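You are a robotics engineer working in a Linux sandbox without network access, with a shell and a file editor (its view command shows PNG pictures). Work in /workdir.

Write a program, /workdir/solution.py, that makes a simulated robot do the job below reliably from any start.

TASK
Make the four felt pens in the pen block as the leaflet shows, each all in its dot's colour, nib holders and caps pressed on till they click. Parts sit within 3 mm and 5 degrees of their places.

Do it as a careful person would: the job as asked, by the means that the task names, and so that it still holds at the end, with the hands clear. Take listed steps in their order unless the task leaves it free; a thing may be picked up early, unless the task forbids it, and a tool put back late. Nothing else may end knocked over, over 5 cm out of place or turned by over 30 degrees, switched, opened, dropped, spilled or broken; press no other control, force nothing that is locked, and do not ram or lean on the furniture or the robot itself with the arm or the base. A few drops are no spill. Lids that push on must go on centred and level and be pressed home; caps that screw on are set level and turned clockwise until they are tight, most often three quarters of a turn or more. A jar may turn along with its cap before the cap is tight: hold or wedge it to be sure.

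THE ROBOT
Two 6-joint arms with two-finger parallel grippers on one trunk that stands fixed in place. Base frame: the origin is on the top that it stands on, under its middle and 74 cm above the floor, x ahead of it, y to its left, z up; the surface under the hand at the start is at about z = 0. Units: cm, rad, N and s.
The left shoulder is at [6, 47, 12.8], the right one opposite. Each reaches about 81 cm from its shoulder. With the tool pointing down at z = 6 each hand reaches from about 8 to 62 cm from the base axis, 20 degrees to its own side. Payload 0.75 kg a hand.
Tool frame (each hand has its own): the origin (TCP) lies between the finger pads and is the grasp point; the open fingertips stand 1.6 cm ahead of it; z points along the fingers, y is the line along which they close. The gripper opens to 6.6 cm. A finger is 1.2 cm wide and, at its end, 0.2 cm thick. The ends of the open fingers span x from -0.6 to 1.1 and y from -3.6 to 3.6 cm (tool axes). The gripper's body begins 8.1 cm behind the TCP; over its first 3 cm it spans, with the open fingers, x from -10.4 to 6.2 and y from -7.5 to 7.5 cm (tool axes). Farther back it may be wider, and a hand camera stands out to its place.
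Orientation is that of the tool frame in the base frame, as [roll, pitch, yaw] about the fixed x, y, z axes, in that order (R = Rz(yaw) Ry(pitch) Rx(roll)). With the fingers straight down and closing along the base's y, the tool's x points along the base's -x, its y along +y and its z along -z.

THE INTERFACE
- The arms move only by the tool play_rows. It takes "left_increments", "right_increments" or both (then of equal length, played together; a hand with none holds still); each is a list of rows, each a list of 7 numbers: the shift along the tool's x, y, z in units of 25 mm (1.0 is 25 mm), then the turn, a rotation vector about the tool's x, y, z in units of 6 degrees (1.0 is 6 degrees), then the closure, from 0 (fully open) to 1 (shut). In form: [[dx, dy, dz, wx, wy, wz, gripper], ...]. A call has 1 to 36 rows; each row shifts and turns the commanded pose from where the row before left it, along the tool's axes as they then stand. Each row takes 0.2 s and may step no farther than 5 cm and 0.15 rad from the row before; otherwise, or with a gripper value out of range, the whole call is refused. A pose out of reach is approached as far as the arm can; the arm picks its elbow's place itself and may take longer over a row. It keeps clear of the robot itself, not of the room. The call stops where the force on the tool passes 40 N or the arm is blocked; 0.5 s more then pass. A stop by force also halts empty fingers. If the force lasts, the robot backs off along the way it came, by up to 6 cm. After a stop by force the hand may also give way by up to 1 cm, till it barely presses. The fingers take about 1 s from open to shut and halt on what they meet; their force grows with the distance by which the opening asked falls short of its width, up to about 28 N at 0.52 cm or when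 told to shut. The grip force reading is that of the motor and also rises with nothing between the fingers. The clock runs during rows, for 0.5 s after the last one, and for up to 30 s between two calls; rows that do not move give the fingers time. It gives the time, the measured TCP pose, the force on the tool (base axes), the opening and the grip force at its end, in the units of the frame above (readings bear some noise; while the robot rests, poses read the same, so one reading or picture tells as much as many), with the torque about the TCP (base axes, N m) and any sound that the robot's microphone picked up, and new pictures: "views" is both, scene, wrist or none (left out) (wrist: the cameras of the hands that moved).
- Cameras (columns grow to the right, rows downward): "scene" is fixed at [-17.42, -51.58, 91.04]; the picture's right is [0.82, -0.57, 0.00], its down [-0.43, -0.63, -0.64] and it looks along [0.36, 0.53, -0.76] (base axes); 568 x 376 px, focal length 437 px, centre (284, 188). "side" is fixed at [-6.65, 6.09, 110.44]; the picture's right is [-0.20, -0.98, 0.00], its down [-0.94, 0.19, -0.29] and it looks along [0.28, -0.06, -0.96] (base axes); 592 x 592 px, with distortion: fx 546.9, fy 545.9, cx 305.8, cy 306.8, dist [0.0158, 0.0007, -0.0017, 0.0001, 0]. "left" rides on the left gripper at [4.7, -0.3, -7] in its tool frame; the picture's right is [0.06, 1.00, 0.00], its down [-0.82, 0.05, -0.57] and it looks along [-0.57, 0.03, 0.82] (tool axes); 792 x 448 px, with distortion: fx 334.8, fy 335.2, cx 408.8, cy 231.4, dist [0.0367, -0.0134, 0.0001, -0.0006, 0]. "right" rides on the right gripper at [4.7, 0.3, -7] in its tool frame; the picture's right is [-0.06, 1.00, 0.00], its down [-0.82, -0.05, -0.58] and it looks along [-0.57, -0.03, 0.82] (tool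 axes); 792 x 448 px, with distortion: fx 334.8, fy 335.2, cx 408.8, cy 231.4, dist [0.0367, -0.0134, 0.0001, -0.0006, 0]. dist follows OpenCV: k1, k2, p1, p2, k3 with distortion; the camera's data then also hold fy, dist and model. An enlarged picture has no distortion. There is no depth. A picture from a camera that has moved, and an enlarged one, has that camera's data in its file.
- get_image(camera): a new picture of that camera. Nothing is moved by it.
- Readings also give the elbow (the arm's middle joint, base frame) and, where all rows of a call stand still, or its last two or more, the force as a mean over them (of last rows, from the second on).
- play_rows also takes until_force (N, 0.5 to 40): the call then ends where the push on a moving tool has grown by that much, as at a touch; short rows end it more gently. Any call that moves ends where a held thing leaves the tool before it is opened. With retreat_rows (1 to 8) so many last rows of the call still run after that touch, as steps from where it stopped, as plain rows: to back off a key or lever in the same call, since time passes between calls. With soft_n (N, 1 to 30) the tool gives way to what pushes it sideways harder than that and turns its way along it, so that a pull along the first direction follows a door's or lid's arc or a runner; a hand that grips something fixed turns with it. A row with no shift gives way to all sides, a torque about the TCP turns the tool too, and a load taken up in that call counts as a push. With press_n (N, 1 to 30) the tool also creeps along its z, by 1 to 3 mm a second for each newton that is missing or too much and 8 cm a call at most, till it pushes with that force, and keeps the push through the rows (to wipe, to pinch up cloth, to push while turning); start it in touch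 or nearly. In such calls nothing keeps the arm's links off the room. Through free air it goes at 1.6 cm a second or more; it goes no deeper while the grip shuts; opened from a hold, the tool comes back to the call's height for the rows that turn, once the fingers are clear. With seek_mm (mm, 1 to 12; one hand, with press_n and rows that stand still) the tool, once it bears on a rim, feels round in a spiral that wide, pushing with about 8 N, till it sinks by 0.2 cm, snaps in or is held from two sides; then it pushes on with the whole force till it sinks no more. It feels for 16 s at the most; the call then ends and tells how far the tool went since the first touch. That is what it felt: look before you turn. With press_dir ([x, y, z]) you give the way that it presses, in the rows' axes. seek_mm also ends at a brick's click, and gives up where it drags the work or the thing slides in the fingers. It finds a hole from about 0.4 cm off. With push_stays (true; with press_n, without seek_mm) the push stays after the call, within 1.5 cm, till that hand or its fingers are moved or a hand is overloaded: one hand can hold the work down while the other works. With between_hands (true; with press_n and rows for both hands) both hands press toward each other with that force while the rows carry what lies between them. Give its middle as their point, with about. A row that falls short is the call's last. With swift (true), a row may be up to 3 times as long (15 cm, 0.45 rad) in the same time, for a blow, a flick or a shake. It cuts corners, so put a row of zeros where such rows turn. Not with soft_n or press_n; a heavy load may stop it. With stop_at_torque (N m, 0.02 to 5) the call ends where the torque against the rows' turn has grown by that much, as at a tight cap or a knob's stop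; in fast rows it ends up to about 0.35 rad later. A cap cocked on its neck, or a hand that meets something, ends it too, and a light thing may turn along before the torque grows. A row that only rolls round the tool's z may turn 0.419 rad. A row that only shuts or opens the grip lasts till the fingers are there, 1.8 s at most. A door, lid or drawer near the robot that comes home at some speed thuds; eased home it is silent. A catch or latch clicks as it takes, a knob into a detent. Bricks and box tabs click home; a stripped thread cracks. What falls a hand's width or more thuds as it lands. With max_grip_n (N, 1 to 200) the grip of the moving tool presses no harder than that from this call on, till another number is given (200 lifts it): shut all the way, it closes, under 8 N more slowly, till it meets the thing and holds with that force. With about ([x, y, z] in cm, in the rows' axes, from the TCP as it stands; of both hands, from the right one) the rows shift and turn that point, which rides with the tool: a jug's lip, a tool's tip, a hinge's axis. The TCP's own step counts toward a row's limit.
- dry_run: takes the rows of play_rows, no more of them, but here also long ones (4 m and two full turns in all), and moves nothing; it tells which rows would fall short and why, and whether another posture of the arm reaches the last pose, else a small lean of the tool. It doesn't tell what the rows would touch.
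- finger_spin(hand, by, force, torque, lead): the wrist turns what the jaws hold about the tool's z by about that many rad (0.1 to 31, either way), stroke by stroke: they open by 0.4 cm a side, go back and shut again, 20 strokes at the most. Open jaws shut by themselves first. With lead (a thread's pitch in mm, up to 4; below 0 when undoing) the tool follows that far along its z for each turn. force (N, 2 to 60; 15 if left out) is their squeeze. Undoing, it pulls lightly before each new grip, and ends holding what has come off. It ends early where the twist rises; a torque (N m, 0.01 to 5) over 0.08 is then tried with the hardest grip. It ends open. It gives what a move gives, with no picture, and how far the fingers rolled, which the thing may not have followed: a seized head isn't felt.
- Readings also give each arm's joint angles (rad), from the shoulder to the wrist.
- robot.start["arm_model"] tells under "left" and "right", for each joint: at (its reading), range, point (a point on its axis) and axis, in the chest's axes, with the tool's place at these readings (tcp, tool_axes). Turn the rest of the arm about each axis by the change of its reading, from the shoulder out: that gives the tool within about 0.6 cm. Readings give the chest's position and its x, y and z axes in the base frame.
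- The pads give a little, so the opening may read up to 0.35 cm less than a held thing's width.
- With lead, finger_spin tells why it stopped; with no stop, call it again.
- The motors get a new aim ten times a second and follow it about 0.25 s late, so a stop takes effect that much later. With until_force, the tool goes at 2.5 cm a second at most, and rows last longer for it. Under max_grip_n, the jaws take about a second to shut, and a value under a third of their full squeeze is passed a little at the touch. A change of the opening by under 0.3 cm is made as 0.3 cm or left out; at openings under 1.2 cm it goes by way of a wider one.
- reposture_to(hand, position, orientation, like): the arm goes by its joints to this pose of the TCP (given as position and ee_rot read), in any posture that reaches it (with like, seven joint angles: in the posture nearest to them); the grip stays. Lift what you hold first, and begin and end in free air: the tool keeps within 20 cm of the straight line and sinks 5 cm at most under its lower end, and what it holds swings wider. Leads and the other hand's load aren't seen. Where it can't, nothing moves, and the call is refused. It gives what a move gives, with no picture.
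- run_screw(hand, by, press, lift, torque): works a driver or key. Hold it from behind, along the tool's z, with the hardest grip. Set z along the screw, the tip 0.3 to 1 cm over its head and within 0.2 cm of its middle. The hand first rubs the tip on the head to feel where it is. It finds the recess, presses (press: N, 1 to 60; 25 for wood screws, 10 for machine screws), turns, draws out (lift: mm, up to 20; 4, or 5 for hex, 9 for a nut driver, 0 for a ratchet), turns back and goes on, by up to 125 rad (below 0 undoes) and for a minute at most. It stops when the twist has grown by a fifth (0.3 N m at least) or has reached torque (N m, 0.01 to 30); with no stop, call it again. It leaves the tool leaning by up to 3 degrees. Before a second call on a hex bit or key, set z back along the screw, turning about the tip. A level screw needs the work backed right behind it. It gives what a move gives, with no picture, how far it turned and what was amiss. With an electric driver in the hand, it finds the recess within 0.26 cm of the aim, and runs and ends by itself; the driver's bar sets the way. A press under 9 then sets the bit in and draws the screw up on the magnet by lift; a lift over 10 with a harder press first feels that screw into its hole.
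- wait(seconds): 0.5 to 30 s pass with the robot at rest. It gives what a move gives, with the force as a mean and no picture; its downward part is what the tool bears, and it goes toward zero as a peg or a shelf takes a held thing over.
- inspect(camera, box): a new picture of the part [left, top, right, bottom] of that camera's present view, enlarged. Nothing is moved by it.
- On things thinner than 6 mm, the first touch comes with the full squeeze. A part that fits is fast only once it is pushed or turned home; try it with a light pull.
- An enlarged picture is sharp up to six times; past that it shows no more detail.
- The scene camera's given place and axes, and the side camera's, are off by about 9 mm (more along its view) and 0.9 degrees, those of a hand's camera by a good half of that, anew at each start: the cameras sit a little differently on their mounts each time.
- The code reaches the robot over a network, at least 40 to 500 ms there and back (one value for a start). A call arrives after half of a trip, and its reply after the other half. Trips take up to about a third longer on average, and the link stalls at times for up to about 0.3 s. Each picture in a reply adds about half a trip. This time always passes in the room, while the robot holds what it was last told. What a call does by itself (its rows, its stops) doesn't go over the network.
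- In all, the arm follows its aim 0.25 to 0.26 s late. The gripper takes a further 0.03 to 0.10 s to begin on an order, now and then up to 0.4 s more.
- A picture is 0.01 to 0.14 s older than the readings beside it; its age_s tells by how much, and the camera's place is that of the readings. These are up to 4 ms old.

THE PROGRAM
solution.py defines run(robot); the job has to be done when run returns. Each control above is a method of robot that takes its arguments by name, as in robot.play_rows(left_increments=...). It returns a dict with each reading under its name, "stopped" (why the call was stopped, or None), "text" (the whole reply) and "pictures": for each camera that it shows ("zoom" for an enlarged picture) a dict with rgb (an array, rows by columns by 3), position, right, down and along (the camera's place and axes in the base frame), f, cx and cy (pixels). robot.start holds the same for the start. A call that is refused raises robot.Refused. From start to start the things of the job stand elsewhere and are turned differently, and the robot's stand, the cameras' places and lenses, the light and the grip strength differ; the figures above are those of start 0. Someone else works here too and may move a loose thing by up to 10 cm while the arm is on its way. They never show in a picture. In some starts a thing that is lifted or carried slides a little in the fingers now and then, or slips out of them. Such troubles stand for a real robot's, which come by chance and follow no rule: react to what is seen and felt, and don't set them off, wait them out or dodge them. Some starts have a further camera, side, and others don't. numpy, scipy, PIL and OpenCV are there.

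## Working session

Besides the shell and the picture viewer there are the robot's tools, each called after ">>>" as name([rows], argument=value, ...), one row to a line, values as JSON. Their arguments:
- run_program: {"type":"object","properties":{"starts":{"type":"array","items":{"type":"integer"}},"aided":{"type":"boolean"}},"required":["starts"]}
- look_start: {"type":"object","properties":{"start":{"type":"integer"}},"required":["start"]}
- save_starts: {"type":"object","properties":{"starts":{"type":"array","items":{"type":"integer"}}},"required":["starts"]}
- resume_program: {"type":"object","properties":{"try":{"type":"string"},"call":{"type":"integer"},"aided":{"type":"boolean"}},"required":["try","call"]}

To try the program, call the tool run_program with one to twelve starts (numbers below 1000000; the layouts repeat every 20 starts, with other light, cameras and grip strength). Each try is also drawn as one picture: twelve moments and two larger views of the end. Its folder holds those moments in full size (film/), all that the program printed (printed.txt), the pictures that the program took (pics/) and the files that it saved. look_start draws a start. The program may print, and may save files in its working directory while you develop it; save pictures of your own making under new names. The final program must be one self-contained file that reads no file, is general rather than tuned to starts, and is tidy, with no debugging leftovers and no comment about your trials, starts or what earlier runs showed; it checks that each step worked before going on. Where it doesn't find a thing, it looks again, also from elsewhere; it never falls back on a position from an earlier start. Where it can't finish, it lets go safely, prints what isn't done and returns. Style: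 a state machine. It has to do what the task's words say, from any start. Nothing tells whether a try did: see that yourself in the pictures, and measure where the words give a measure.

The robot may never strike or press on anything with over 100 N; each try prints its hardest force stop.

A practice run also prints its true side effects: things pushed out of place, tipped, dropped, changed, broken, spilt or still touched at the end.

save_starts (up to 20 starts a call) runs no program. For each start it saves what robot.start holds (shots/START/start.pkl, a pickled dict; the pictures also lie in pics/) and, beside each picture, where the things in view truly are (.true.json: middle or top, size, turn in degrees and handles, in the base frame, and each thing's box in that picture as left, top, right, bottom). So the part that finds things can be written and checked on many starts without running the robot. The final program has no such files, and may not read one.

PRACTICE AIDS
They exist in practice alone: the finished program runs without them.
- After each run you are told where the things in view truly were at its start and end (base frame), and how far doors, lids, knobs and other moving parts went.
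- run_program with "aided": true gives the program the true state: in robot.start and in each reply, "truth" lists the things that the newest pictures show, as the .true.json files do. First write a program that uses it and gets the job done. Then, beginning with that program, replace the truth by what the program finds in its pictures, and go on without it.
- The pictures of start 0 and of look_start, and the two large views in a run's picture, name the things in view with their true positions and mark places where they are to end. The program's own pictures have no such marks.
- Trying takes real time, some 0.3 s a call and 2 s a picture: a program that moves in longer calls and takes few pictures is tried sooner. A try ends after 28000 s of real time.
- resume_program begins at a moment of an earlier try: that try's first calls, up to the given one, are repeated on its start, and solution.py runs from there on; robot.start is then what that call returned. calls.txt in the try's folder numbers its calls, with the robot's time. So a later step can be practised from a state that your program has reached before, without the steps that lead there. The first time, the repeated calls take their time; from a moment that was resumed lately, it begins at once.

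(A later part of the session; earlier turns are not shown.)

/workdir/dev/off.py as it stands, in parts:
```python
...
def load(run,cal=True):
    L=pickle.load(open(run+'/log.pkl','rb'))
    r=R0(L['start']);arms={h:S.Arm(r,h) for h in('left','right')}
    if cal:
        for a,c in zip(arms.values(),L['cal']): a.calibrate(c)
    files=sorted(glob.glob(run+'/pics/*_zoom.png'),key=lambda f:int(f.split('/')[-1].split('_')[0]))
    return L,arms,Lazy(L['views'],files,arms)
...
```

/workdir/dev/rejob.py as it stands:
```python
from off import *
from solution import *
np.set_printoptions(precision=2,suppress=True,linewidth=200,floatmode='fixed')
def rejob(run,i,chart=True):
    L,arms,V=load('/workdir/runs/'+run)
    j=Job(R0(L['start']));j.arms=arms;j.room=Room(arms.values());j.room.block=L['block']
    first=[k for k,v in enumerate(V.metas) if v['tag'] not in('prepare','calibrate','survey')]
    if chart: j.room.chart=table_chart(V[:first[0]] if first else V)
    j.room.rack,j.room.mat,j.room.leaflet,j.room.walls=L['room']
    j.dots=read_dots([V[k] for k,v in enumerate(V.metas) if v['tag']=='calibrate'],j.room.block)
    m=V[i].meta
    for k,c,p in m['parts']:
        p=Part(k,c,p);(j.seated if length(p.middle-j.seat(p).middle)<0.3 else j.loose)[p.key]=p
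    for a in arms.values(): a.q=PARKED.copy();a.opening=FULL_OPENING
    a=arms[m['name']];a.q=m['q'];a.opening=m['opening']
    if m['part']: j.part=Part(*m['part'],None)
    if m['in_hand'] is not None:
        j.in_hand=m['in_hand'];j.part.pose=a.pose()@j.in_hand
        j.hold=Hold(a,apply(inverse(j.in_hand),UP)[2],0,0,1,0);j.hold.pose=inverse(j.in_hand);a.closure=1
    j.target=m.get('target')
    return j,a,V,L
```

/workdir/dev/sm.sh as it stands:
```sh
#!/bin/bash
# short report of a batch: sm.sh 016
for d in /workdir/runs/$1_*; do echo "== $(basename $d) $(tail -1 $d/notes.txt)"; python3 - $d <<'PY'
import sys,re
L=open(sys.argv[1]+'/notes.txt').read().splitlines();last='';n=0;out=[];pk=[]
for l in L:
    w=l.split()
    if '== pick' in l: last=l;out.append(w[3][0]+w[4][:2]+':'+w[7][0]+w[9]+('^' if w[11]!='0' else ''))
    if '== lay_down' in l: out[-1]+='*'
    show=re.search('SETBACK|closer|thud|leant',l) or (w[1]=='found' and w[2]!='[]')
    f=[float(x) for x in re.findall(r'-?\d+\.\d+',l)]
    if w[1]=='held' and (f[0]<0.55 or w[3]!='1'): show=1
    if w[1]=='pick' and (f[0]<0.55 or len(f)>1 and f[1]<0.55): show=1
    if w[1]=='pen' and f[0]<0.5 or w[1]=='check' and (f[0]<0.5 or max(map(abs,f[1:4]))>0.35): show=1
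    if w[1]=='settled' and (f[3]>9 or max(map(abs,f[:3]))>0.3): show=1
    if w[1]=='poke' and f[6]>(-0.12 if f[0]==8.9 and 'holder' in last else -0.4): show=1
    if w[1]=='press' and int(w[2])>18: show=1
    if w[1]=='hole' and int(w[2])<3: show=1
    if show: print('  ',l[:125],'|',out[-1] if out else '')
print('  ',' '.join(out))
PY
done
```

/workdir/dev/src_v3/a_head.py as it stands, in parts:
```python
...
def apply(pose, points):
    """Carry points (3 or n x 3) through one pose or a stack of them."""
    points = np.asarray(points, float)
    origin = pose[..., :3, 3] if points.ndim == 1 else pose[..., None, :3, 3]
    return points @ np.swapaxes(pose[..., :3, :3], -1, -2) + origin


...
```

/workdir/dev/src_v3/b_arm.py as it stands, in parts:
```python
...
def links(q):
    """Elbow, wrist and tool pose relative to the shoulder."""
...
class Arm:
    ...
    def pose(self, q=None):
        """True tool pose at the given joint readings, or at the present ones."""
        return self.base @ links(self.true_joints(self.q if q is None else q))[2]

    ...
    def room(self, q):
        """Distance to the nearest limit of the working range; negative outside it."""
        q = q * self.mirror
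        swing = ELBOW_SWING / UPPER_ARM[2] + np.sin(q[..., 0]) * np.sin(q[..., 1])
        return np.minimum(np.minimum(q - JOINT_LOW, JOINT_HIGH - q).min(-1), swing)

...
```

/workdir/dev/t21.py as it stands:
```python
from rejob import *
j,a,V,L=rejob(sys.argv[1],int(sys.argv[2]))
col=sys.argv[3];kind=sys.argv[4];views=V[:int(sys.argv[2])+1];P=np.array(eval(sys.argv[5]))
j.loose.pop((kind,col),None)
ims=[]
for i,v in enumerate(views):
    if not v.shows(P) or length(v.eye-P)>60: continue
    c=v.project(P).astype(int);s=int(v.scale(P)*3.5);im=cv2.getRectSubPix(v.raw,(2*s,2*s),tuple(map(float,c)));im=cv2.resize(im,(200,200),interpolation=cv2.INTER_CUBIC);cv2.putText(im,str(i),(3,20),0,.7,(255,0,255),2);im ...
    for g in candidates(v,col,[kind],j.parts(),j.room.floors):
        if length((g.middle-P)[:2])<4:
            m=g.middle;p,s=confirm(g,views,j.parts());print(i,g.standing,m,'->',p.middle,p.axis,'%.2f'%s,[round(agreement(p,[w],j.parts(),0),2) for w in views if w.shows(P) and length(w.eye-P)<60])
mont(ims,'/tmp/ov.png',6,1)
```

>>> run_program(starts=[30,32,33,34,35,36])

```text
start 30: the program ran to its end; ended at 1126 s after 592 calls; force stops 0; side effects: none; picture: runs/017_start30/film.png
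truly, at the start (base frame, cm): red pen barrel middle [29.5, 30.1, 5.3], turned -90.0 degrees; red ink core middle [22.5, 35.2, 5.7], turned -90.0 degrees; yellow pen barrel middle [29.6, 40.1, 5.3], turned -90.0 degrees; yellow ink core middle [22.5, 25.2, 5.7], turned -90.0 degrees; green pen barrel middle [29.5, 25.1, 5.3], turned -90.0 degrees; green ink core middle [22.6, 40.2, 5.7], turned -90.0 degrees; blue pen barrel middle [29.5, 35.1, 5.3], turned -90.0 degrees; blue ink core middle [22.5, 30.2, 5.7], turned -90.0 degrees; red nib holder middle [16.1, -13.7, 0.9], turned -60.0 degrees; red jumbo cap middle [10.0, -21.9, 1.1], turned -104.0 degrees; yellow nib holder middle [21.3, -31.8, 1.6], turned 176.0 degrees; yellow jumbo cap middle [26.7, -33.1, 1.8], turned -175.0 degrees; green nib holder middle [32.6, -35.5, 1.6], turned -24.0 degrees; green jumbo cap middle [30.5, -30.5, 2.8], turned -90.0 degrees; blue nib holder middle [21.1, -43.7, 1.7], turned -126.0 degrees; blue jumbo cap middle [40.3, -39.4, 1.1], turned -175.0 degrees
truly, at the end (base frame, cm): red pen barrel middle [27.4, 6.7, 5.5], turned 19.0 degrees; red ink core middle [27.4, 6.7, 6.3], turned 7.0 degrees; yellow pen barrel middle [27.4, 2.0, 5.5], turned -9.0 degrees; yellow ink core middle [27.4, 2.0, 6.3], turned -10.0 degrees; green pen barrel middle [27.4, -2.9, 5.5], turned 50.0 degrees; green ink core middle [27.4, -2.9, 6.3], turned -32.0 degrees; blue pen barrel middle [27.3, -7.7, 5.5], turned 44.0 degrees; blue ink core middle [27.3, -7.8, 6.3], turned 88.0 degrees; red nib holder middle [27.4, 6.7, 11.3], turned 93.0 degrees; red jumbo cap middle [10.0, -21.9, 1.1], turned -104.0 degrees; yellow nib holder middle [27.4, 1.9, 11.3], turned 163.0 degrees; yellow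 jumbo cap middle [27.4, 1.9, 12.6], turned -76.0 degrees; green nib holder middle [27.4, -2.9, 11.2], turned -101.0 degrees; green jumbo cap middle [27.4, -2.9, 12.6], turned 139.0 degrees; blue nib holder middle [27.4, -7.7, 11.2], turned 56.0 degrees; blue jumbo cap middle [27.4, -7.7, 12.6], turned -41.0 degrees
Setback: the red cap is out of reach.
Setback: the red cap is out of reach.
Setback: the red cap is out of reach.
Setback: the red cap is out of reach.
Not done: red cap

start 32: the program ran to its end; ended at 930 s after 514 calls; force stops 0; side effects: none; picture: runs/017_start32/film.png
truly, at the start (base frame, cm): red pen barrel middle [29.2, 19.5, 5.3], turned -91.0 degrees; red ink core middle [22.3, 24.7, 5.7], turned -91.0 degrees; yellow pen barrel middle [29.4, 29.5, 5.3], turned -91.0 degrees; yellow ink core middle [22.1, 14.7, 5.7], turned -91.0 degrees; green pen barrel middle [29.1, 14.5, 5.3], turned -91.0 degrees; green ink core middle [22.4, 29.7, 5.7], turned -91.0 degrees; blue pen barrel middle [29.3, 24.5, 5.3], turned -91.0 degrees; blue ink core middle [22.2, 19.7, 5.7], turned -91.0 degrees; red nib holder middle [34.8, -55.7, 0.9], turned -170.0 degrees; red jumbo cap middle [40.1, -16.1, 1.1], turned 104.0 degrees; yellow nib holder middle [23.5, -40.5, 3.1], turned -90.0 degrees; yellow jumbo cap middle [28.2, -47.7, 1.9], turned 163.0 degrees; green nib holder middle [23.5, -45.5, 3.1], turned -90.0 degrees; green jumbo cap middle [30.5, -40.5, 2.8], turned -90.0 degrees; blue nib holder middle [22.3, -61.0, 0.9], turned -98.0 degrees; blue jumbo cap middle [37.8, -27.6, 1.1], turned 15.0 degrees
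truly, at the end (base frame, cm): red pen barrel middle [27.4, -3.3, 5.5], turned -32.0 degrees; red ink core middle [27.4, -3.2, 6.3], turned 6.0 degrees; yellow pen barrel middle [27.4, -8.0, 5.5], turned 77.0 degrees; green pen barrel middle [27.4, -12.9, 5.5], turned 99.0 degrees; green ink core middle [27.4, -12.9, 6.3], turned -52.0 degrees; blue pen barrel middle [27.5, -17.6, 5.5], turned 105.0 degrees; blue ink core middle [27.4, -17.6, 6.3], turned -54.0 degrees; red nib holder middle [27.4, -3.3, 11.3], turned 25.0 degrees; red jumbo cap middle [27.4, -3.3, 12.6], turned -41.0 degrees; yellow nib holder middle [27.4, -8.0, 11.3], turned 150.0 degrees; yellow jumbo cap middle [27.4, -8.0, 12.6], turned -85.0 degrees; green nib holder middle [27.4, -12.9, 11.3], turned 170.0 degrees; green jumbo cap middle [27.4, -12.9, 12.6], turned 160.0 degrees; blue nib holder middle [27.5, -17.6, 11.3], turned -26.0 degrees; blue jumbo cap middle [27.5, -17.6, 12.6], turned -66.0 degrees; nib board middle [26.8, -43.4, 0.9], turned -90.0 degrees
Setback: the blue barrel is not where it was.
All four pens are made.

start 33: the program ran to its end; ended at 1019 s after 568 calls; force stops 0; side effects: none; picture: runs/017_start33/film.png
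truly, at the start (base frame, cm): red pen barrel middle [31.0, 29.2, 5.3], turned -82.0 degrees; red ink core middle [23.3, 33.1, 5.7], turned -82.0 degrees; yellow pen barrel middle [29.5, 39.1, 5.3], turned -82.0 degrees; yellow ink core middle [24.8, 23.2, 5.7], turned -82.0 degrees; green pen barrel middle [31.7, 24.2, 5.3], turned -82.0 degrees; green ink core middle [22.6, 38.0, 5.7], turned -82.0 degrees; blue pen barrel middle [30.3, 34.1, 5.3], turned -82.0 degrees; blue ink core middle [24.1, 28.2, 5.7], turned -82.0 degrees; red nib holder middle [28.7, -14.8, 0.8], turned -178.0 degrees; red jumbo cap middle [13.0, -13.4, 1.1], turned 36.0 degrees; yellow nib holder middle [25.0, -31.8, 3.1], turned -87.0 degrees; yellow jumbo cap middle [32.2, -36.5, 2.8], turned -87.0 degrees; green nib holder middle [25.3, -36.8, 3.1], turned -87.0 degrees; green jumbo cap middle [32.0, -31.5, 2.8], turned -87.0 degrees; blue nib holder middle [12.2, -22.3, 0.9], turned 62.0 degrees; blue jumbo cap middle [10.3, -19.8, 1.1], turned 59.0 degrees
truly, at the end (base frame, cm): red pen barrel middle [27.4, 6.7, 5.5], turned 1.0 degrees; red ink core middle [27.5, 6.7, 6.3], turned -27.0 degrees; yellow pen barrel middle [27.5, 2.0, 5.5], turned 48.0 degrees; yellow ink core middle [27.5, 2.0, 6.3], turned -72.0 degrees; green pen barrel middle [27.4, -2.9, 5.5], turned -122.0 degrees; green ink core middle [27.5, -2.8, 6.3], turned -33.0 degrees; blue pen barrel middle [27.4, -7.7, 5.5], turned 73.0 degrees; blue ink core middle [27.3, -7.7, 6.3], turned 12.0 degrees; red nib holder middle [27.4, 6.7, 11.2], turned 24.0 degrees; red jumbo cap middle [27.4, 6.7, 12.6], turned 85.0 degrees; yellow nib holder middle [27.5, 2.0, 11.3], turned 152.0 degrees; yellow jumbo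 cap middle [27.5, 2.0, 12.6], turned -168.0 degrees; green nib holder middle [27.4, -2.9, 11.3], turned 153.0 degrees; green jumbo cap middle [27.4, -2.9, 12.6], turned 143.0 degrees; blue nib holder middle [27.4, -7.7, 11.3], turned -35.0 degrees; blue jumbo cap middle [27.4, -7.7, 12.6], turned 165.0 degrees
All four pens are made.

start 34: the program ran to its end; ended at 977 s after 522 calls; force stops 0; side effects: none; picture: runs/017_start34/film.png
truly, at the start (base frame, cm): red pen barrel middle [35.6, 30.2, 5.3], turned -87.0 degrees; red ink core middle [28.3, 34.8, 5.7], turned -87.0 degrees; yellow pen barrel middle [35.1, 40.1, 5.3], turned -87.0 degrees; yellow ink core middle [28.8, 24.8, 5.7], turned -87.0 degrees; green pen barrel middle [35.8, 25.2, 5.3], turned -87.0 degrees; green ink core middle [28.1, 39.8, 5.7], turned -87.0 degrees; blue pen barrel middle [35.3, 35.2, 5.3], turned -87.0 degrees; blue ink core middle [28.6, 29.8, 5.7], turned -87.0 degrees; red nib holder middle [21.9, -38.7, 0.9], turned -135.0 degrees; red jumbo cap middle [46.3, -26.8, 1.1], turned -108.0 degrees; yellow nib holder middle [27.8, -27.8, 1.6], turned -104.0 degrees; yellow jumbo cap middle [35.5, -35.5, 2.8], turned -90.0 degrees; green nib holder middle [33.5, -32.3, 1.7], turned -32.0 degrees; green jumbo cap middle [31.3, -28.0, 1.8], turned 97.0 degrees; blue nib holder middle [22.2, -45.8, 0.8], turned 97.0 degrees; blue jumbo cap middle [44.2, -30.9, 1.1], turned 138.0 degrees
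truly, at the end (base frame, cm): red pen barrel middle [32.5, 6.8, 5.5], turned -18.0 degrees; red ink core middle [32.4, 6.8, 6.3], turned -77.0 degrees; yellow pen barrel middle [32.4, 1.9, 5.5], turned -26.0 degrees; yellow ink core middle [32.4, 1.9, 6.3], turned 34.0 degrees; green pen barrel middle [32.4, -2.8, 5.5], turned 108.0 degrees; green ink core middle [32.5, -2.8, 6.3], turned 6.0 degrees; blue pen barrel middle [32.4, -7.6, 5.5], turned 112.0 degrees; blue ink core middle [32.4, -7.6, 6.3], turned 112.0 degrees; red nib holder middle [32.5, 6.8, 11.3], turned 92.0 degrees; red jumbo cap middle [32.5, 6.8, 12.6], turned -93.0 degrees; yellow nib holder middle [32.4, 1.9, 11.3], turned 105.0 degrees; yellow jumbo cap middle [32.4, 1.9, 12.6], turned 161.0 degrees; green nib holder middle [32.4, -2.8, 11.3], turned -137.0 degrees; green jumbo cap middle [32.4, -2.9, 12.6], turned -106.0 degrees; blue nib holder middle [32.4, -7.6, 11.2], turned -77.0 degrees; blue jumbo cap middle [32.4, -7.6, 12.6], turned 55.0 degrees
All four pens are made.

start 35: the program ran to its end; ended at 1173 s after 615 calls; force stops 0; side effects: none; picture: runs/017_start35/film.png
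truly, at the start (base frame, cm): red pen barrel middle [35.5, 34.5, 5.3], turned -90.0 degrees; red ink core middle [28.5, 39.5, 5.7], turned -90.0 degrees; yellow pen barrel middle [35.5, 44.5, 5.3], turned -90.0 degrees; yellow ink core middle [28.5, 29.5, 5.7], turned -90.0 degrees; green pen barrel middle [35.5, 29.5, 5.3], turned -90.0 degrees; green ink core middle [28.5, 44.5, 5.7], turned -90.0 degrees; blue pen barrel middle [35.5, 39.5, 5.3], turned -90.0 degrees; blue ink core middle [28.5, 34.5, 5.7], turned -90.0 degrees; red nib holder middle [42.7, -22.0, 0.9], turned -50.0 degrees; red jumbo cap middle [11.2, -19.0, 1.1], turned -95.0 degrees; yellow nib holder middle [31.4, -22.2, 1.6], turned 41.0 degrees; yellow jumbo cap middle [33.1, -31.8, 1.9], turned 73.0 degrees; green nib holder middle [28.5, -30.5, 3.1], turned -90.0 degrees; green jumbo cap middle [31.1, -25.8, 1.9], turned 156.0 degrees; blue nib holder middle [21.4, -13.4, 0.9], turned -87.0 degrees; blue jumbo cap middle [23.6, -43.1, 1.1], turned -154.0 degrees
truly, at the end (base frame, cm): red pen barrel middle [32.4, 11.7, 5.5], turned 3.0 degrees; red ink core middle [32.5, 11.7, 6.3], turned -26.0 degrees; yellow pen barrel middle [32.4, 7.0, 5.5], turned -9.0 degrees; yellow ink core middle [32.5, 7.0, 6.3], turned 7.0 degrees; green pen barrel middle [32.4, 2.1, 5.5], turned 46.0 degrees; green ink core middle [32.4, 2.1, 6.3], turned -17.0 degrees; blue pen barrel middle [32.4, -2.6, 5.5], turned 101.0 degrees; blue ink core middle [32.4, -2.7, 6.3], turned 10.0 degrees; red nib holder middle [32.4, 11.7, 11.2], turned -87.0 degrees; red jumbo cap middle [32.4, 11.7, 12.6], turned -10.0 degrees; yellow nib holder middle [32.4, 7.0, 11.3], turned 75.0 degrees; yellow jumbo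 cap middle [32.4, 7.0, 12.6], turned -106.0 degrees; green nib holder middle [32.4, 2.0, 11.3], turned -150.0 degrees; green jumbo cap middle [32.4, 2.0, 12.7], turned -104.0 degrees; blue nib holder middle [32.4, -2.6, 11.3], turned -47.0 degrees; blue jumbo cap middle [32.4, -2.6, 12.6], turned -52.0 degrees
All four pens are made.

start 36: the program ran to its end; ended at 1479 s after 823 calls; force stops 0; side effects: none; picture: runs/017_start36/film.png
truly, at the start (base frame, cm): red pen barrel middle [35.0, 35.9, 5.3], turned -88.0 degrees; red ink core middle [27.9, 40.7, 5.7], turned -88.0 degrees; yellow pen barrel middle [34.7, 45.9, 5.3], turned -88.0 degrees; yellow ink core middle [28.2, 30.7, 5.7], turned -88.0 degrees; green pen barrel middle [35.2, 30.9, 5.3], turned -88.0 degrees; green ink core middle [27.7, 45.7, 5.7], turned -88.0 degrees; blue pen barrel middle [34.9, 40.9, 5.3], turned -88.0 degrees; blue ink core middle [28.0, 35.7, 5.7], turned -88.0 degrees; red nib holder middle [43.0, -41.9, 0.9], turned -47.0 degrees; red jumbo cap middle [28.8, -15.4, 1.8], turned -58.0 degrees; yellow nib holder middle [27.7, -22.8, 1.6], turned 153.0 degrees; yellow jumbo cap middle [33.4, -26.3, 1.8], turned 116.0 degrees; green nib holder middle [29.2, -27.7, 3.1], turned -94.0 degrees; green jumbo cap middle [36.5, -23.1, 2.8], turned -94.0 degrees; blue nib holder middle [45.7, -34.5, 0.9], turned -115.0 degrees; blue jumbo cap middle [19.9, -42.0, 1.1], turned 109.0 degrees
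truly, at the end (base frame, cm): red pen barrel middle [32.4, 11.8, 5.5], turned 2.0 degrees; red ink core middle [32.4, 11.7, 6.3], turned -69.0 degrees; yellow pen barrel middle [32.5, 7.0, 5.5], turned -15.0 degrees; yellow ink core middle [32.4, 7.0, 6.3], turned 9.0 degrees; green pen barrel middle [32.5, 2.1, 5.5], turned 44.0 degrees; green ink core middle [32.5, 2.1, 6.3], turned -17.0 degrees; blue pen barrel middle [32.4, -2.6, 5.5], turned 109.0 degrees; blue ink core middle [32.4, -2.7, 6.3], turned 13.0 degrees; red nib holder middle [32.4, 11.8, 11.3], turned -31.0 degrees; red jumbo cap middle [32.4, 11.8, 12.6], turned -85.0 degrees; yellow nib holder middle [32.5, 7.0, 11.3], turned -103.0 degrees; yellow jumbo cap middle [32.5, 7.0, 12.6], turned -13.0 degrees; green nib holder middle [32.5, 2.1, 11.3], turned 166.0 degrees; green jumbo cap middle [32.5, 2.1, 12.6], turned 105.0 degrees; blue nib holder middle [32.4, -2.6, 11.3], turned -45.0 degrees; blue jumbo cap middle [19.9, -42.0, 1.1], turned 109.0 degrees
Setback: the red holder did not click.
Setback: the yellow cap is not where it was.
Setback: the blue cap is not where it was.
Setback: the blue cap is not to be seen.
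Setback: the blue cap is not where it was.
Setback: the right arm stopped: out of reach.
Setback: the blue cap is not to be seen.
Setback: the blue cap is out of reach.
Not done: blue cap
```

```bash
cd /workdir/dev; ./sm.sh 017 | cut -c1-230; grep -E "ways" ../runs/017_start30/notes.txt | tail -8
```

```text
== 017_start30 v167 cpu 143.26
   v83 pen 0.48 [-0.03 -0.00 -0.03] [-0.01 -0.01  1.00] | yho:r55^
   v87 pick 1.00 0.54 [ 0.07 -0.07  0.01] [-0.98  0.03 -0.20] | bho:r120^
   v88 held 0.53 4 [ 0.09  0.01  0.01  0.01 -0.01] | bho:r120^*
   v98 pen 0.44 [-0.02 -0.03 -0.02] [ 0.00 -0.01  1.00] | gho:r65^
   v118 SETBACK the red cap is out of reach | bca:r45
   v129 SETBACK the red cap is out of reach | bca:r45
   v143 closer red cap [ 10.47 -23.23   1.06] True | bca:r45
   v143 SETBACK the red cap is out of reach | bca:r45
   v154 SETBACK the red cap is out of reach | bca:r45
   bba:l15 gba:l0 yba:l0 rba:l0 bco:l25 gco:l15 yco:l0 rco:l0 rho:l78^ yho:r55^ bho:r120^* bho:l45^ gho:r65^ yca:r35^ gca:r15^ bca:r45
== 017_start32 v129 cpu 90.86
   v53 pen 0.35 [ 0.09 -0.10 -0.00] [-0.01 -0.00  1.00] | bco:r65^
   v53 SETBACK the blue barrel is not where it was | bco:r65^
   v55 pen 0.38 [ 0.07 -0.11 -0.01] [-0.02  0.00  1.00] | bco:r65^
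   v98 pick 0.54 0.77 [-0.30 -0.12 -0.02] [ 0.02  0.98 -0.19] | rho:l45^
   v122 pick 0.49 0.64 [ 0.12  0.08 -0.49] [-0.94 -0.22  0.25] | bca:r45^
   v122 settled [-0.11  0.22  0.57] 0.50 | bca:r45^
   v123 held 0.69 4 [-1.05 -0.04  0.21 -0.01  0.26] | bca:r45^
   bba:l35 gba:l25 yba:l15 rba:l15 bco:r65^ gco:l55^ yco:l25 rco:l15 yho:r15^ gho:r15^ bho:r65^ rho:r105^* rho:l45^ rca:r65^ yca:r65^ gca:r15^ bca:r45^
== 017_start33 v136 cpu 124.86
   v33 pick 0.87 0.51 [-0.01  0.69 -0.73] [-0.01 -0.01  1.00] | gba:l0
   v34 held 0.67 4 [-0.54  0.04  0.93  0.01  0.01] | gba:l0
   v97 pick 0.96 0.54 [-0.04 -0.01  0.12] [-0.49  0.85 -0.20] | bho:r105^
   v132 pen 0.45 [-0.05  0.10 -0.01] [-0.01  0.03  1.00] | bca:l35^
   v133 press 22 [-0.03  0.09 -0.00] 28.50 0 | bca:l35^
   v133 press 26 [-0.03  0.14 -0.03] 30.50 0 | bca:l35^
   v133 press 30 [-0.09  0.15 -0.13] 35.00 1 | bca:l35^
   bba:l15 gba:l0 yba:l0 rba:l0 bco:l25 gco:l15 yco:l0 rco:l0 yho:r15^ gho:r15^ rho:r105^* rho:l45^ bho:r105^* bho:r65^ yca:r15^ gca:r15^ rca:r120* rca:l35^ bca:r120^* bca:l35^
== 017_start34 v126 cpu 95.40
   v75 pick 0.49 0.73 [-0.06  0.11  0.02] [-0.45  0.87 -0.20] | rho:r45^
   v89 pen 0.47 [-0.08 -0.01 -0.01] [-0.00 -0.01  1.00] | gho:r78^
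   v111 poke 12.58 [0.03 0.02 0.42] [ 0.07  0.05 -0.26] 1.90 | yca:r15^
   bba:l15 gba:l15 yba:l0 rba:l0 bco:l25 gco:l15 yco:l15 rco:l0 rho:r45^ bho:r65^ gho:r78^ yho:r105^* yho:l45^ rca:r35^ yca:r15^ gca:r45^ bca:r45^
== 017_start35 v147 cpu 104.58
   v28 closer blue cap [ 24.21 -42.88   2.37] True | 
   v33 poke 3.00 [0.05 0.04 0.46] [ 0.06 -0.51 -0.21] 11.30 | bba:l15
   v34 held 0.69 4 [-0.55  0.05  0.06  0.01  0.08] | bba:l15
   v58 poke 8.90 [-0.17  0.19  0.10] [ 0.04 -0.06  0.04] 4.10 | bco:l15
   v58 poke 8.90 [-0.17  0.19  0.10] [ 0.28 -0.61 -0.18] 12.10 | bco:l15
   v59 held 0.69 4 [-1.07  0.01  0.14  0.00  0.12] | bco:l15
   v59 poke 8.90 [ 0.03 -0.03  0.33] [ 0.09 -0.22  0.04] 5.30 | bco:l15
   v59 poke 8.90 [ 0.03 -0.03  0.33] [ 0.25 -0.66 -0.13] 11.80 | bco:l15
   v60 held 0.72 4 [-0.89 -0.05  0.09 -0.01  0.10] | bco:l15
   v60 poke 8.90 [ 0.16 -0.04  0.47] [ 0.52 -0.42 -0.04] 11.60 | bco:l15
   v61 poke 8.90 [0.10 0.18 0.45] [ 0.35 -0.29  0.00] 11.20 | bco:l15
   v62 poke 8.90 [-0.24  0.20  0.21] [ 0.06 -0.27  0.01] 10.50 | bco:l15
   v63 poke 8.90 [-0.20  0.00  0.27] [ 0.01 -0.39  0.00] 9.10 | bco:l15
   v64 poke 8.90 [-0.10 -0.17  0.41] [ 0.08 -0.70  0.01] 11.70 | bco:l15
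   v65 poke 8.90 [ 0.08 -0.12  0.33] [ 0.26 -0.42  0.02] 8.70 | bco:l15
   v66 poke 8.90 [0.28 0.02 0.36] [ 0.50 -0.41  0.01] 9.00 | bco:l15
   v67 poke 8.90 [0.24 0.18 0.40] [ 0.52 -0.20  0.03] 9.90 | bco:l15
   v68 poke 8.90 [0.01 0.36 0.40] [ 0.32 -0.10  0.03] 10.10 | bco:l15
   v69 poke 8.90 [-0.21  0.25  0.36] [-0.06 -0.12  0.05] 7.10 | bco:l15
   v70 poke 8.90 [-0.28  0.06  0.38] [-0.07 -0.36  0.07] 8.90 | bco:l15
   v71 poke 8.90 [-0.28 -0.20  0.40] [-0.08 -0.64  0.05] 8.70 | bco:l15
   v93 pick 0.54 0.77 [0.06 0.03 0.12] [-0.37 -0.91 -0.20] | rho:r45^
   v95 pen 0.48 [-0.10 -0.10  0.00] [-0.00  0.00  1.00] | rho:r45^
   v112 held 0.51 4 [ 0.01  0.01  0.02 -0.02 -0.00] | yho:r120^*
   v129 held 0.71 4 [-0.98 -0.02  0.17 -0.00  0.25] | gca:r35^
   bba:l15 gba:l0 yba:l0 rba:l0 bco:l15 gco:l15 yco:l0 rco:l0 rho:r45^ gho:r15^ bho:r55^ yho:r120^* yho:l45^ yca:r45^ gca:r35^ bca:r45 rca:r105^* rca:l35^
== 017_start36 v261 cpu 147.56
   v30 poke 3.00 [0.02 0.06 0.29] [ 0.15 -0.39 -0.15] 10.80 | bba:l15
   v31 held 0.66 4 [-0.52  0.10  0.01  0.01  0.08] | bba:l15
   v79 press 22 [-0.06  0.09  0.30] 23.60 0 | rho:r55
   v79 press 26 [-0.00  0.13  0.29] 26.70 0 | rho:r55
   v79 press 30 [-0.04  0.13  0.25] 31.10 0 | rho:r55
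   v79 SETBACK the red holder did not click | rho:r55
   v102 found [('cap', 'blue')] [31.15 38.50  0.05] [ 32.60 -25.60  -0.05] [45.90  3.75 -0.11] (np.float64(72.5), np.float64(-63 | rho:r55
   v120 pick 0.48 0.75 [-0.13  0.02 -0.09] [-0.14  0.97 -0.19] | yho:r45^
   v120 settled [ 0.36 -0.12  0.39] 0.80 | yho:r45^
   v137 pick 0.00 0.09 | yca:r55^
   v137 SETBACK the yellow cap is not where it was | yca:r55^
   v155 pick 0.72 0.54 | bca:r55^
   v155 SETBACK the blue cap is not where it was | bca:r55^
   v178 found [('cap', 'blue')] [31.15 38.75  0.05] [ 32.55 -25.55  -0.08] [45.90  3.75 -0.09] (np.float64(72.75), np.float64(-6 | bca:r55^
   v178 SETBACK the blue cap is not to be seen | bca:r55^
   v190 pick 0.71 0.52 | bca:r45^
   v190 SETBACK the blue cap is not where it was | bca:r45^
   v202 SETBACK the right arm stopped: out of reach | bca:r45^
   v225 found [('cap', 'blue')] [31.15 38.50  0.05] [ 32.55 -25.75  -0.07] [45.90  3.25 -0.09] (np.float64(72.75), np.float64(-6 | bca:r45^
   v225 SETBACK the blue cap is not to be seen | bca:r45^
   v236 SETBACK the blue cap is out of reach | bca:r45^
   v259 found [('cap', 'blue')] [31.15 38.50  0.05] [ 32.55 -25.55  -0.08] [45.90  3.25 -0.11] (np.float64(72.75), np.float64(-6 | bca:r45^
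   bba:l15 gba:l0 yba:l0 rba:l0 bco:l15 gco:l15 yco:l0 rco:l0 rho:r55 rho:l15^ gho:r15^ bho:r45^ yho:r45^ rca:r55^ gca:r15^ yca:r55^ yca:r45^ bca:r55^ bca:r45^ bca:r45^
v94 ways [8.9, 11.0]
v100 ways [inf, 3.9]
v106 ways [inf, 1.3]
v112 ways [inf, 4.3]
v118 ways [inf, inf]
v129 ways [inf, inf]
v143 ways [inf, inf]
v154 ways [inf, inf]
```

```bash
cd /workdir/dev; grep -E "^v(15[3-5]|18[89]|190|20[0-2]|23[56]) " ../runs/017_start36/notes.txt | grep -v review | cut -c1-160;  python3 ov.py 017_start36 154,155,189,190,202,201 0.6 3; cp /tmp/ov.png /tmp/a.png; python3 t21.py 017_start36 178 blue cap "[19.9,-42,1.1]" 2>&1 | tail -3 | cut -c1-200
```

```text
v153 held 0.68 1 [-0.01 -0.01 -0.01 -0.00  0.00]
v153 poke 12.58 [0.01 0.02 0.19] [-0.05  0.06 -0.91] 1.90
v153 seat [-0.09  0.07  0.06] 1.60 0
v153 heard: snap
v153 press 6 [ 0.09  0.09 -0.13] 9.20 1
v154 check 0.70 [ 0.02  0.09 -0.06] [-0.00 -0.01  1.00]
v154 ways [6.2]
v154 == pick blue cap cpu 100 right lean 55 roll 3 h 2.3
v155 pick 0.72 0.54
v155 SETBACK the blue cap is not where it was
v155 == recover blue cap cpu 100 
v155 == survey  cpu 100 
v189 found [] [31.15 38.50  0.05] [ 32.60 -25.60  -0.05] [45.65  3.50 -0.08] (np.float64(73.0), np.float64(-63.25))
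v189 ways [4.3]
v189 == pick blue cap cpu 114 right lean 45 roll 3 h 2.3
v190 pick 0.71 0.52
v190 SETBACK the blue cap is not where it was
v190 == recover blue cap cpu 115 
v190 == survey  cpu 115 
v201 found [] [31.40 37.75  0.03] [ 32.50 -25.50  -0.07] [45.90  3.50 -0.09] (np.float64(73.0), np.float64(-63.25))
v201 ways [5.7]
v201 == pick blue cap cpu 120 right lean 45 roll 3 h 2.3
v202 SETBACK the right arm stopped: out of reach
v202 == recover blue cap cpu 120 
v202 == survey  cpu 120 
v236 found [] [31.15 38.50  0.05] [ 32.55 -25.50  -0.07] [45.65  3.50 -0.09] (np.float64(72.75), np.float64(-63.25))
v236 ways [inf, inf]
v236 SETBACK the blue cap is out of reach
v236 == recover blue cap cpu 136 
v236 == survey  cpu 136 
155 False [ 19.60 -42.60   1.05] -> [ 19.62 -42.07   0.99] [ 0.33 -0.94  0.01] 0.93 [np.float64(0.97), np.float64(0.96), np.float64(0.92), np.float64(1.0), np.float64(0.93), np.float64(0.98)]
163 True [ 19.74 -42.72   2.01] -> [ 19.89 -42.75   1.94] [ 0.02 -0.00  1.00] 0.00 [np.float64(0.36), np.float64(0.42), np.float64(0.26), np.float64(0.39), np.float64(0.37), np.float64(0.35)]
163 False [ 19.61 -41.77   1.05] -> [ 19.62 -42.07   0.99] [ 0.33 -0.94  0.01] 0.93 [np.float64(0.95), np.float64(0.96), np.float64(0.91), np.float64(1.0), np.float64(0.94), np.float64(0.98)]
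```

View /tmp/a.png

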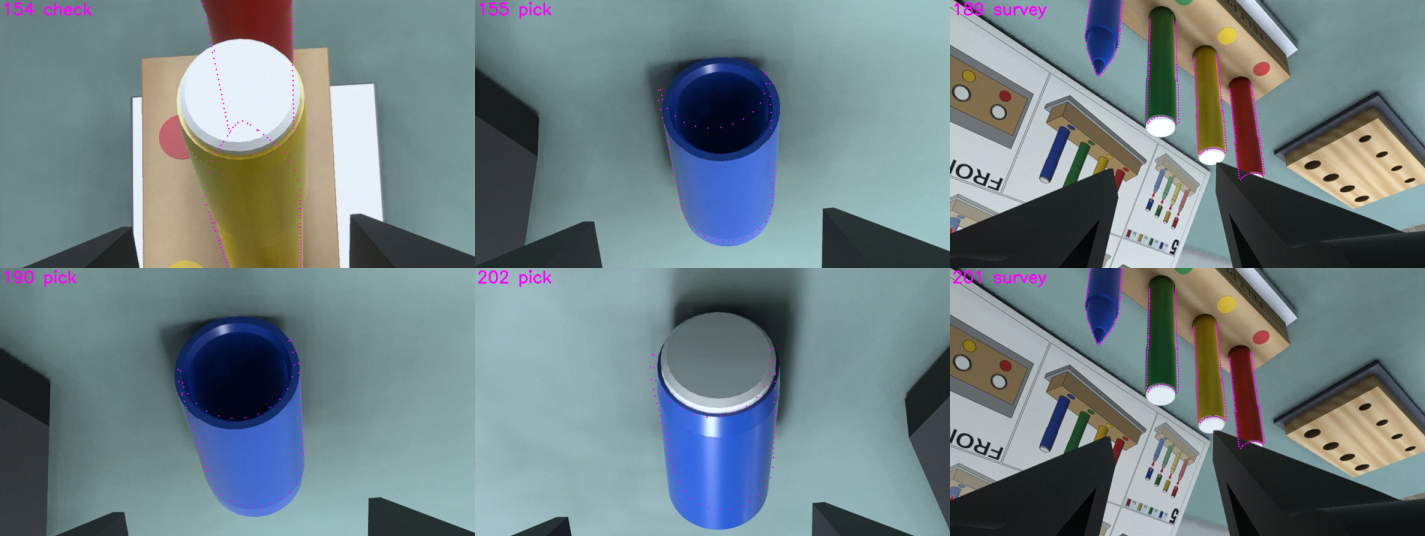

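```bash
cd /workdir/dev; cat > t32.py <<'EOF'
from rejob import *
L,arms,V=load('/workdir/runs/'+sys.argv[1])
print([a.base[:3,3] for a in arms.values()])
for m in L['moves']:
    if 'out of reach' in m['text']:
        a=arms[m['name']];print(m['v'],m['tag'],m['q0'],m['q'],'\n',m['aims'],a.room(m['aims']),'\n',m['text'][:900]);print(a.pose(m['q']),[apply(a.base,x) for x in links(m['q'])[:2]])
print(L['start']['arm_model']['right']['range'])
EOF
python3 t32.py 017_start36; cat feas.py
```

```text
[array([ 6.01, 46.99, 12.80]), array([  6.01, -47.01,  12.80])]
203 pick [-0.44 -0.19  2.51  0.38  1.33 -2.61] [-0.50 -0.06  2.56  0.45  1.27 -2.72] 
 [[-0.48 -0.18  2.52  0.38  1.32 -2.64]
 [-0.50 -0.13  2.54  0.41  1.30 -2.68]
 [-0.52 -0.08  2.56  0.43  1.28 -2.71]
 [-0.53 -0.04  2.57  0.45  1.26 -2.75]
 [-0.54 -0.02  2.57  0.46  1.26 -2.76]
 [-0.54 -0.02  2.57  0.46  1.26 -2.76]] [0.18 0.16 0.14 0.13 0.13 0.13] 
 clock: 1214.8
left_position: [24.46, 46.87, 33.82]
left_ee_rot: [-3.131, 0.095, 3.134]
left_wrist_force: [-0.4, 0.4, -1.5]
left_torque: [0.04, -0.07, 0.05]
left_gripper_width: 3.01
left_grasp_force: 0.0
left_joint angles: [-0.005, -0.557, 0.0, 1.705, 0.012, 1.899, -0.009]
left_elbow: [-4.79, 46.91, 41.4]
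right_position: [20.41, -45.47, 4.04]
right_ee_rot: [3.126, 0.716, -1.208]
right_wrist_force: [0.2, -0.6, 1.7]
right_torque: [0.08, 0.11, 0.09]
right_gripper_width: 3.08
right_grasp_force: 0.0
right_joint angles: [-0.501, -0.063, 0.0, 2.56, 0.449, 1.267, -2.717]
right_elbow: [9.61, -49.0, 43.09]
right hand out of reach, approached as far as the arm can: row 4 (row 4: the arm would meet the robot's body; short by 0.4 cm and 0.017 rad)
right joints allow a turn about the tool's z of: [0.349, 0.0]
chest position: [0.01, -0.01, 12.8]
chest axes: [[1.0, 0.0, 0.0], [0.0, 1.0, 0.0], [0.0, 0.0, 
[[  0.26  -0.94  -0.22  20.77]
 [ -0.69  -0.34   0.64 -45.16]
 [ -0.68  -0.02  -0.74   4.42]
 [  0.00   0.00   0.00   1.00]] [array([  9.57, -48.96,  43.11]), array([ 25.36, -57.61,  19.11])]
[[-3.05433, 3.05433], [-1.81514, 1.22173], [0.0, 0.0], [0.03491, 3.10669], [-3.05433, 3.05433], [-1.8326, 2.19911], [-3.05433, 3.05433]]
from off import *
import time
np.set_printoptions(precision=2,suppress=True,linewidth=200)
LY=pickle.load(open('/workdir/dev/layouts.pkl','rb'))
name={'barrel':'pen barrel','core':'ink core','holder':'nib holder','cap':'jumbo cap'}
class Ch:
    def at(s,p): return np.ones(len(p))
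def world(i,rng):
    st=pickle.load(open(f'/workdir/shots/{i}/start.pkl','rb'));J=S.Job(R0(st));R=J.room
    T=truth(i);l=LY[i];R.block=np.r_[l['block'][0]+.7,l['block'][1],4,0];R.leaflet=l['leaflet'];R.mat=l['mat'];R.chart=Ch()
    P=J.loose
    for k in S.KINDS:
        for c in S.COLOURS:
            t=T[c+' '+name[k]];p=S.Part(k,c,None);m=np.array(t['centre'])
            if k in('barrel','core') or m[2]>2.6: p.pose=S.frame(origin=[m[0],m[1],.8])
            else:
                rot=S.turn(2,rng.uniform(0,6.28))@S.turn(1,np.pi/2+(.19 if k=='holder' else 0))
                p.pose=S.frame(rot,m-rot[:,2]*p.height/2)
                p.pose[2,3]=(1.28 if k=='holder' else 1.05)+(.8 if m[2]>1.4 else 0)
            P[k,c]=p
    xy=np.array([p.middle[:2] for (k,c),p in P.items() if k in('barrel','core')])
    d=np.mean([P['barrel',c].middle-P['core',c].middle for c in S.COLOURS],0)
    R.rack=np.r_[xy.mean(0),np.arctan2(d[1],d[0])];R.walls=(R.block[0]+40.5,R.block[1]-68)
    return J
if __name__=='__main__':
  N=[];S.note=lambda *a:N.append(a)
  for i in map(int,sys.argv[1:]):
    J=world(i,np.random.default_rng(i));out=[];t0=time.time()
    while J.due() and len(out)<24:
        try: J.choose()
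        except S.Setback as e:
            out.append('STUCK');k=J.due()[0];J.seated[k]=J.seat(J.loose.pop(k));continue
        h=J.hold;out.append('%s%d%s%.0f%s'%(h.arm.name[0],h.lean,'^' if h.roll else '_',min(N[-1][1]),'*' if J.rest else ''))
        if J.rest: J.loose[J.part.key]=J.rest
        else: J.seated[J.part.key]=J.seat(J.loose.pop(J.part.key))
    print('%2d'%i,J.room.block[:2].round(),' '.join(out),'%.0fs'%(time.time()-t0),flush=True)
```

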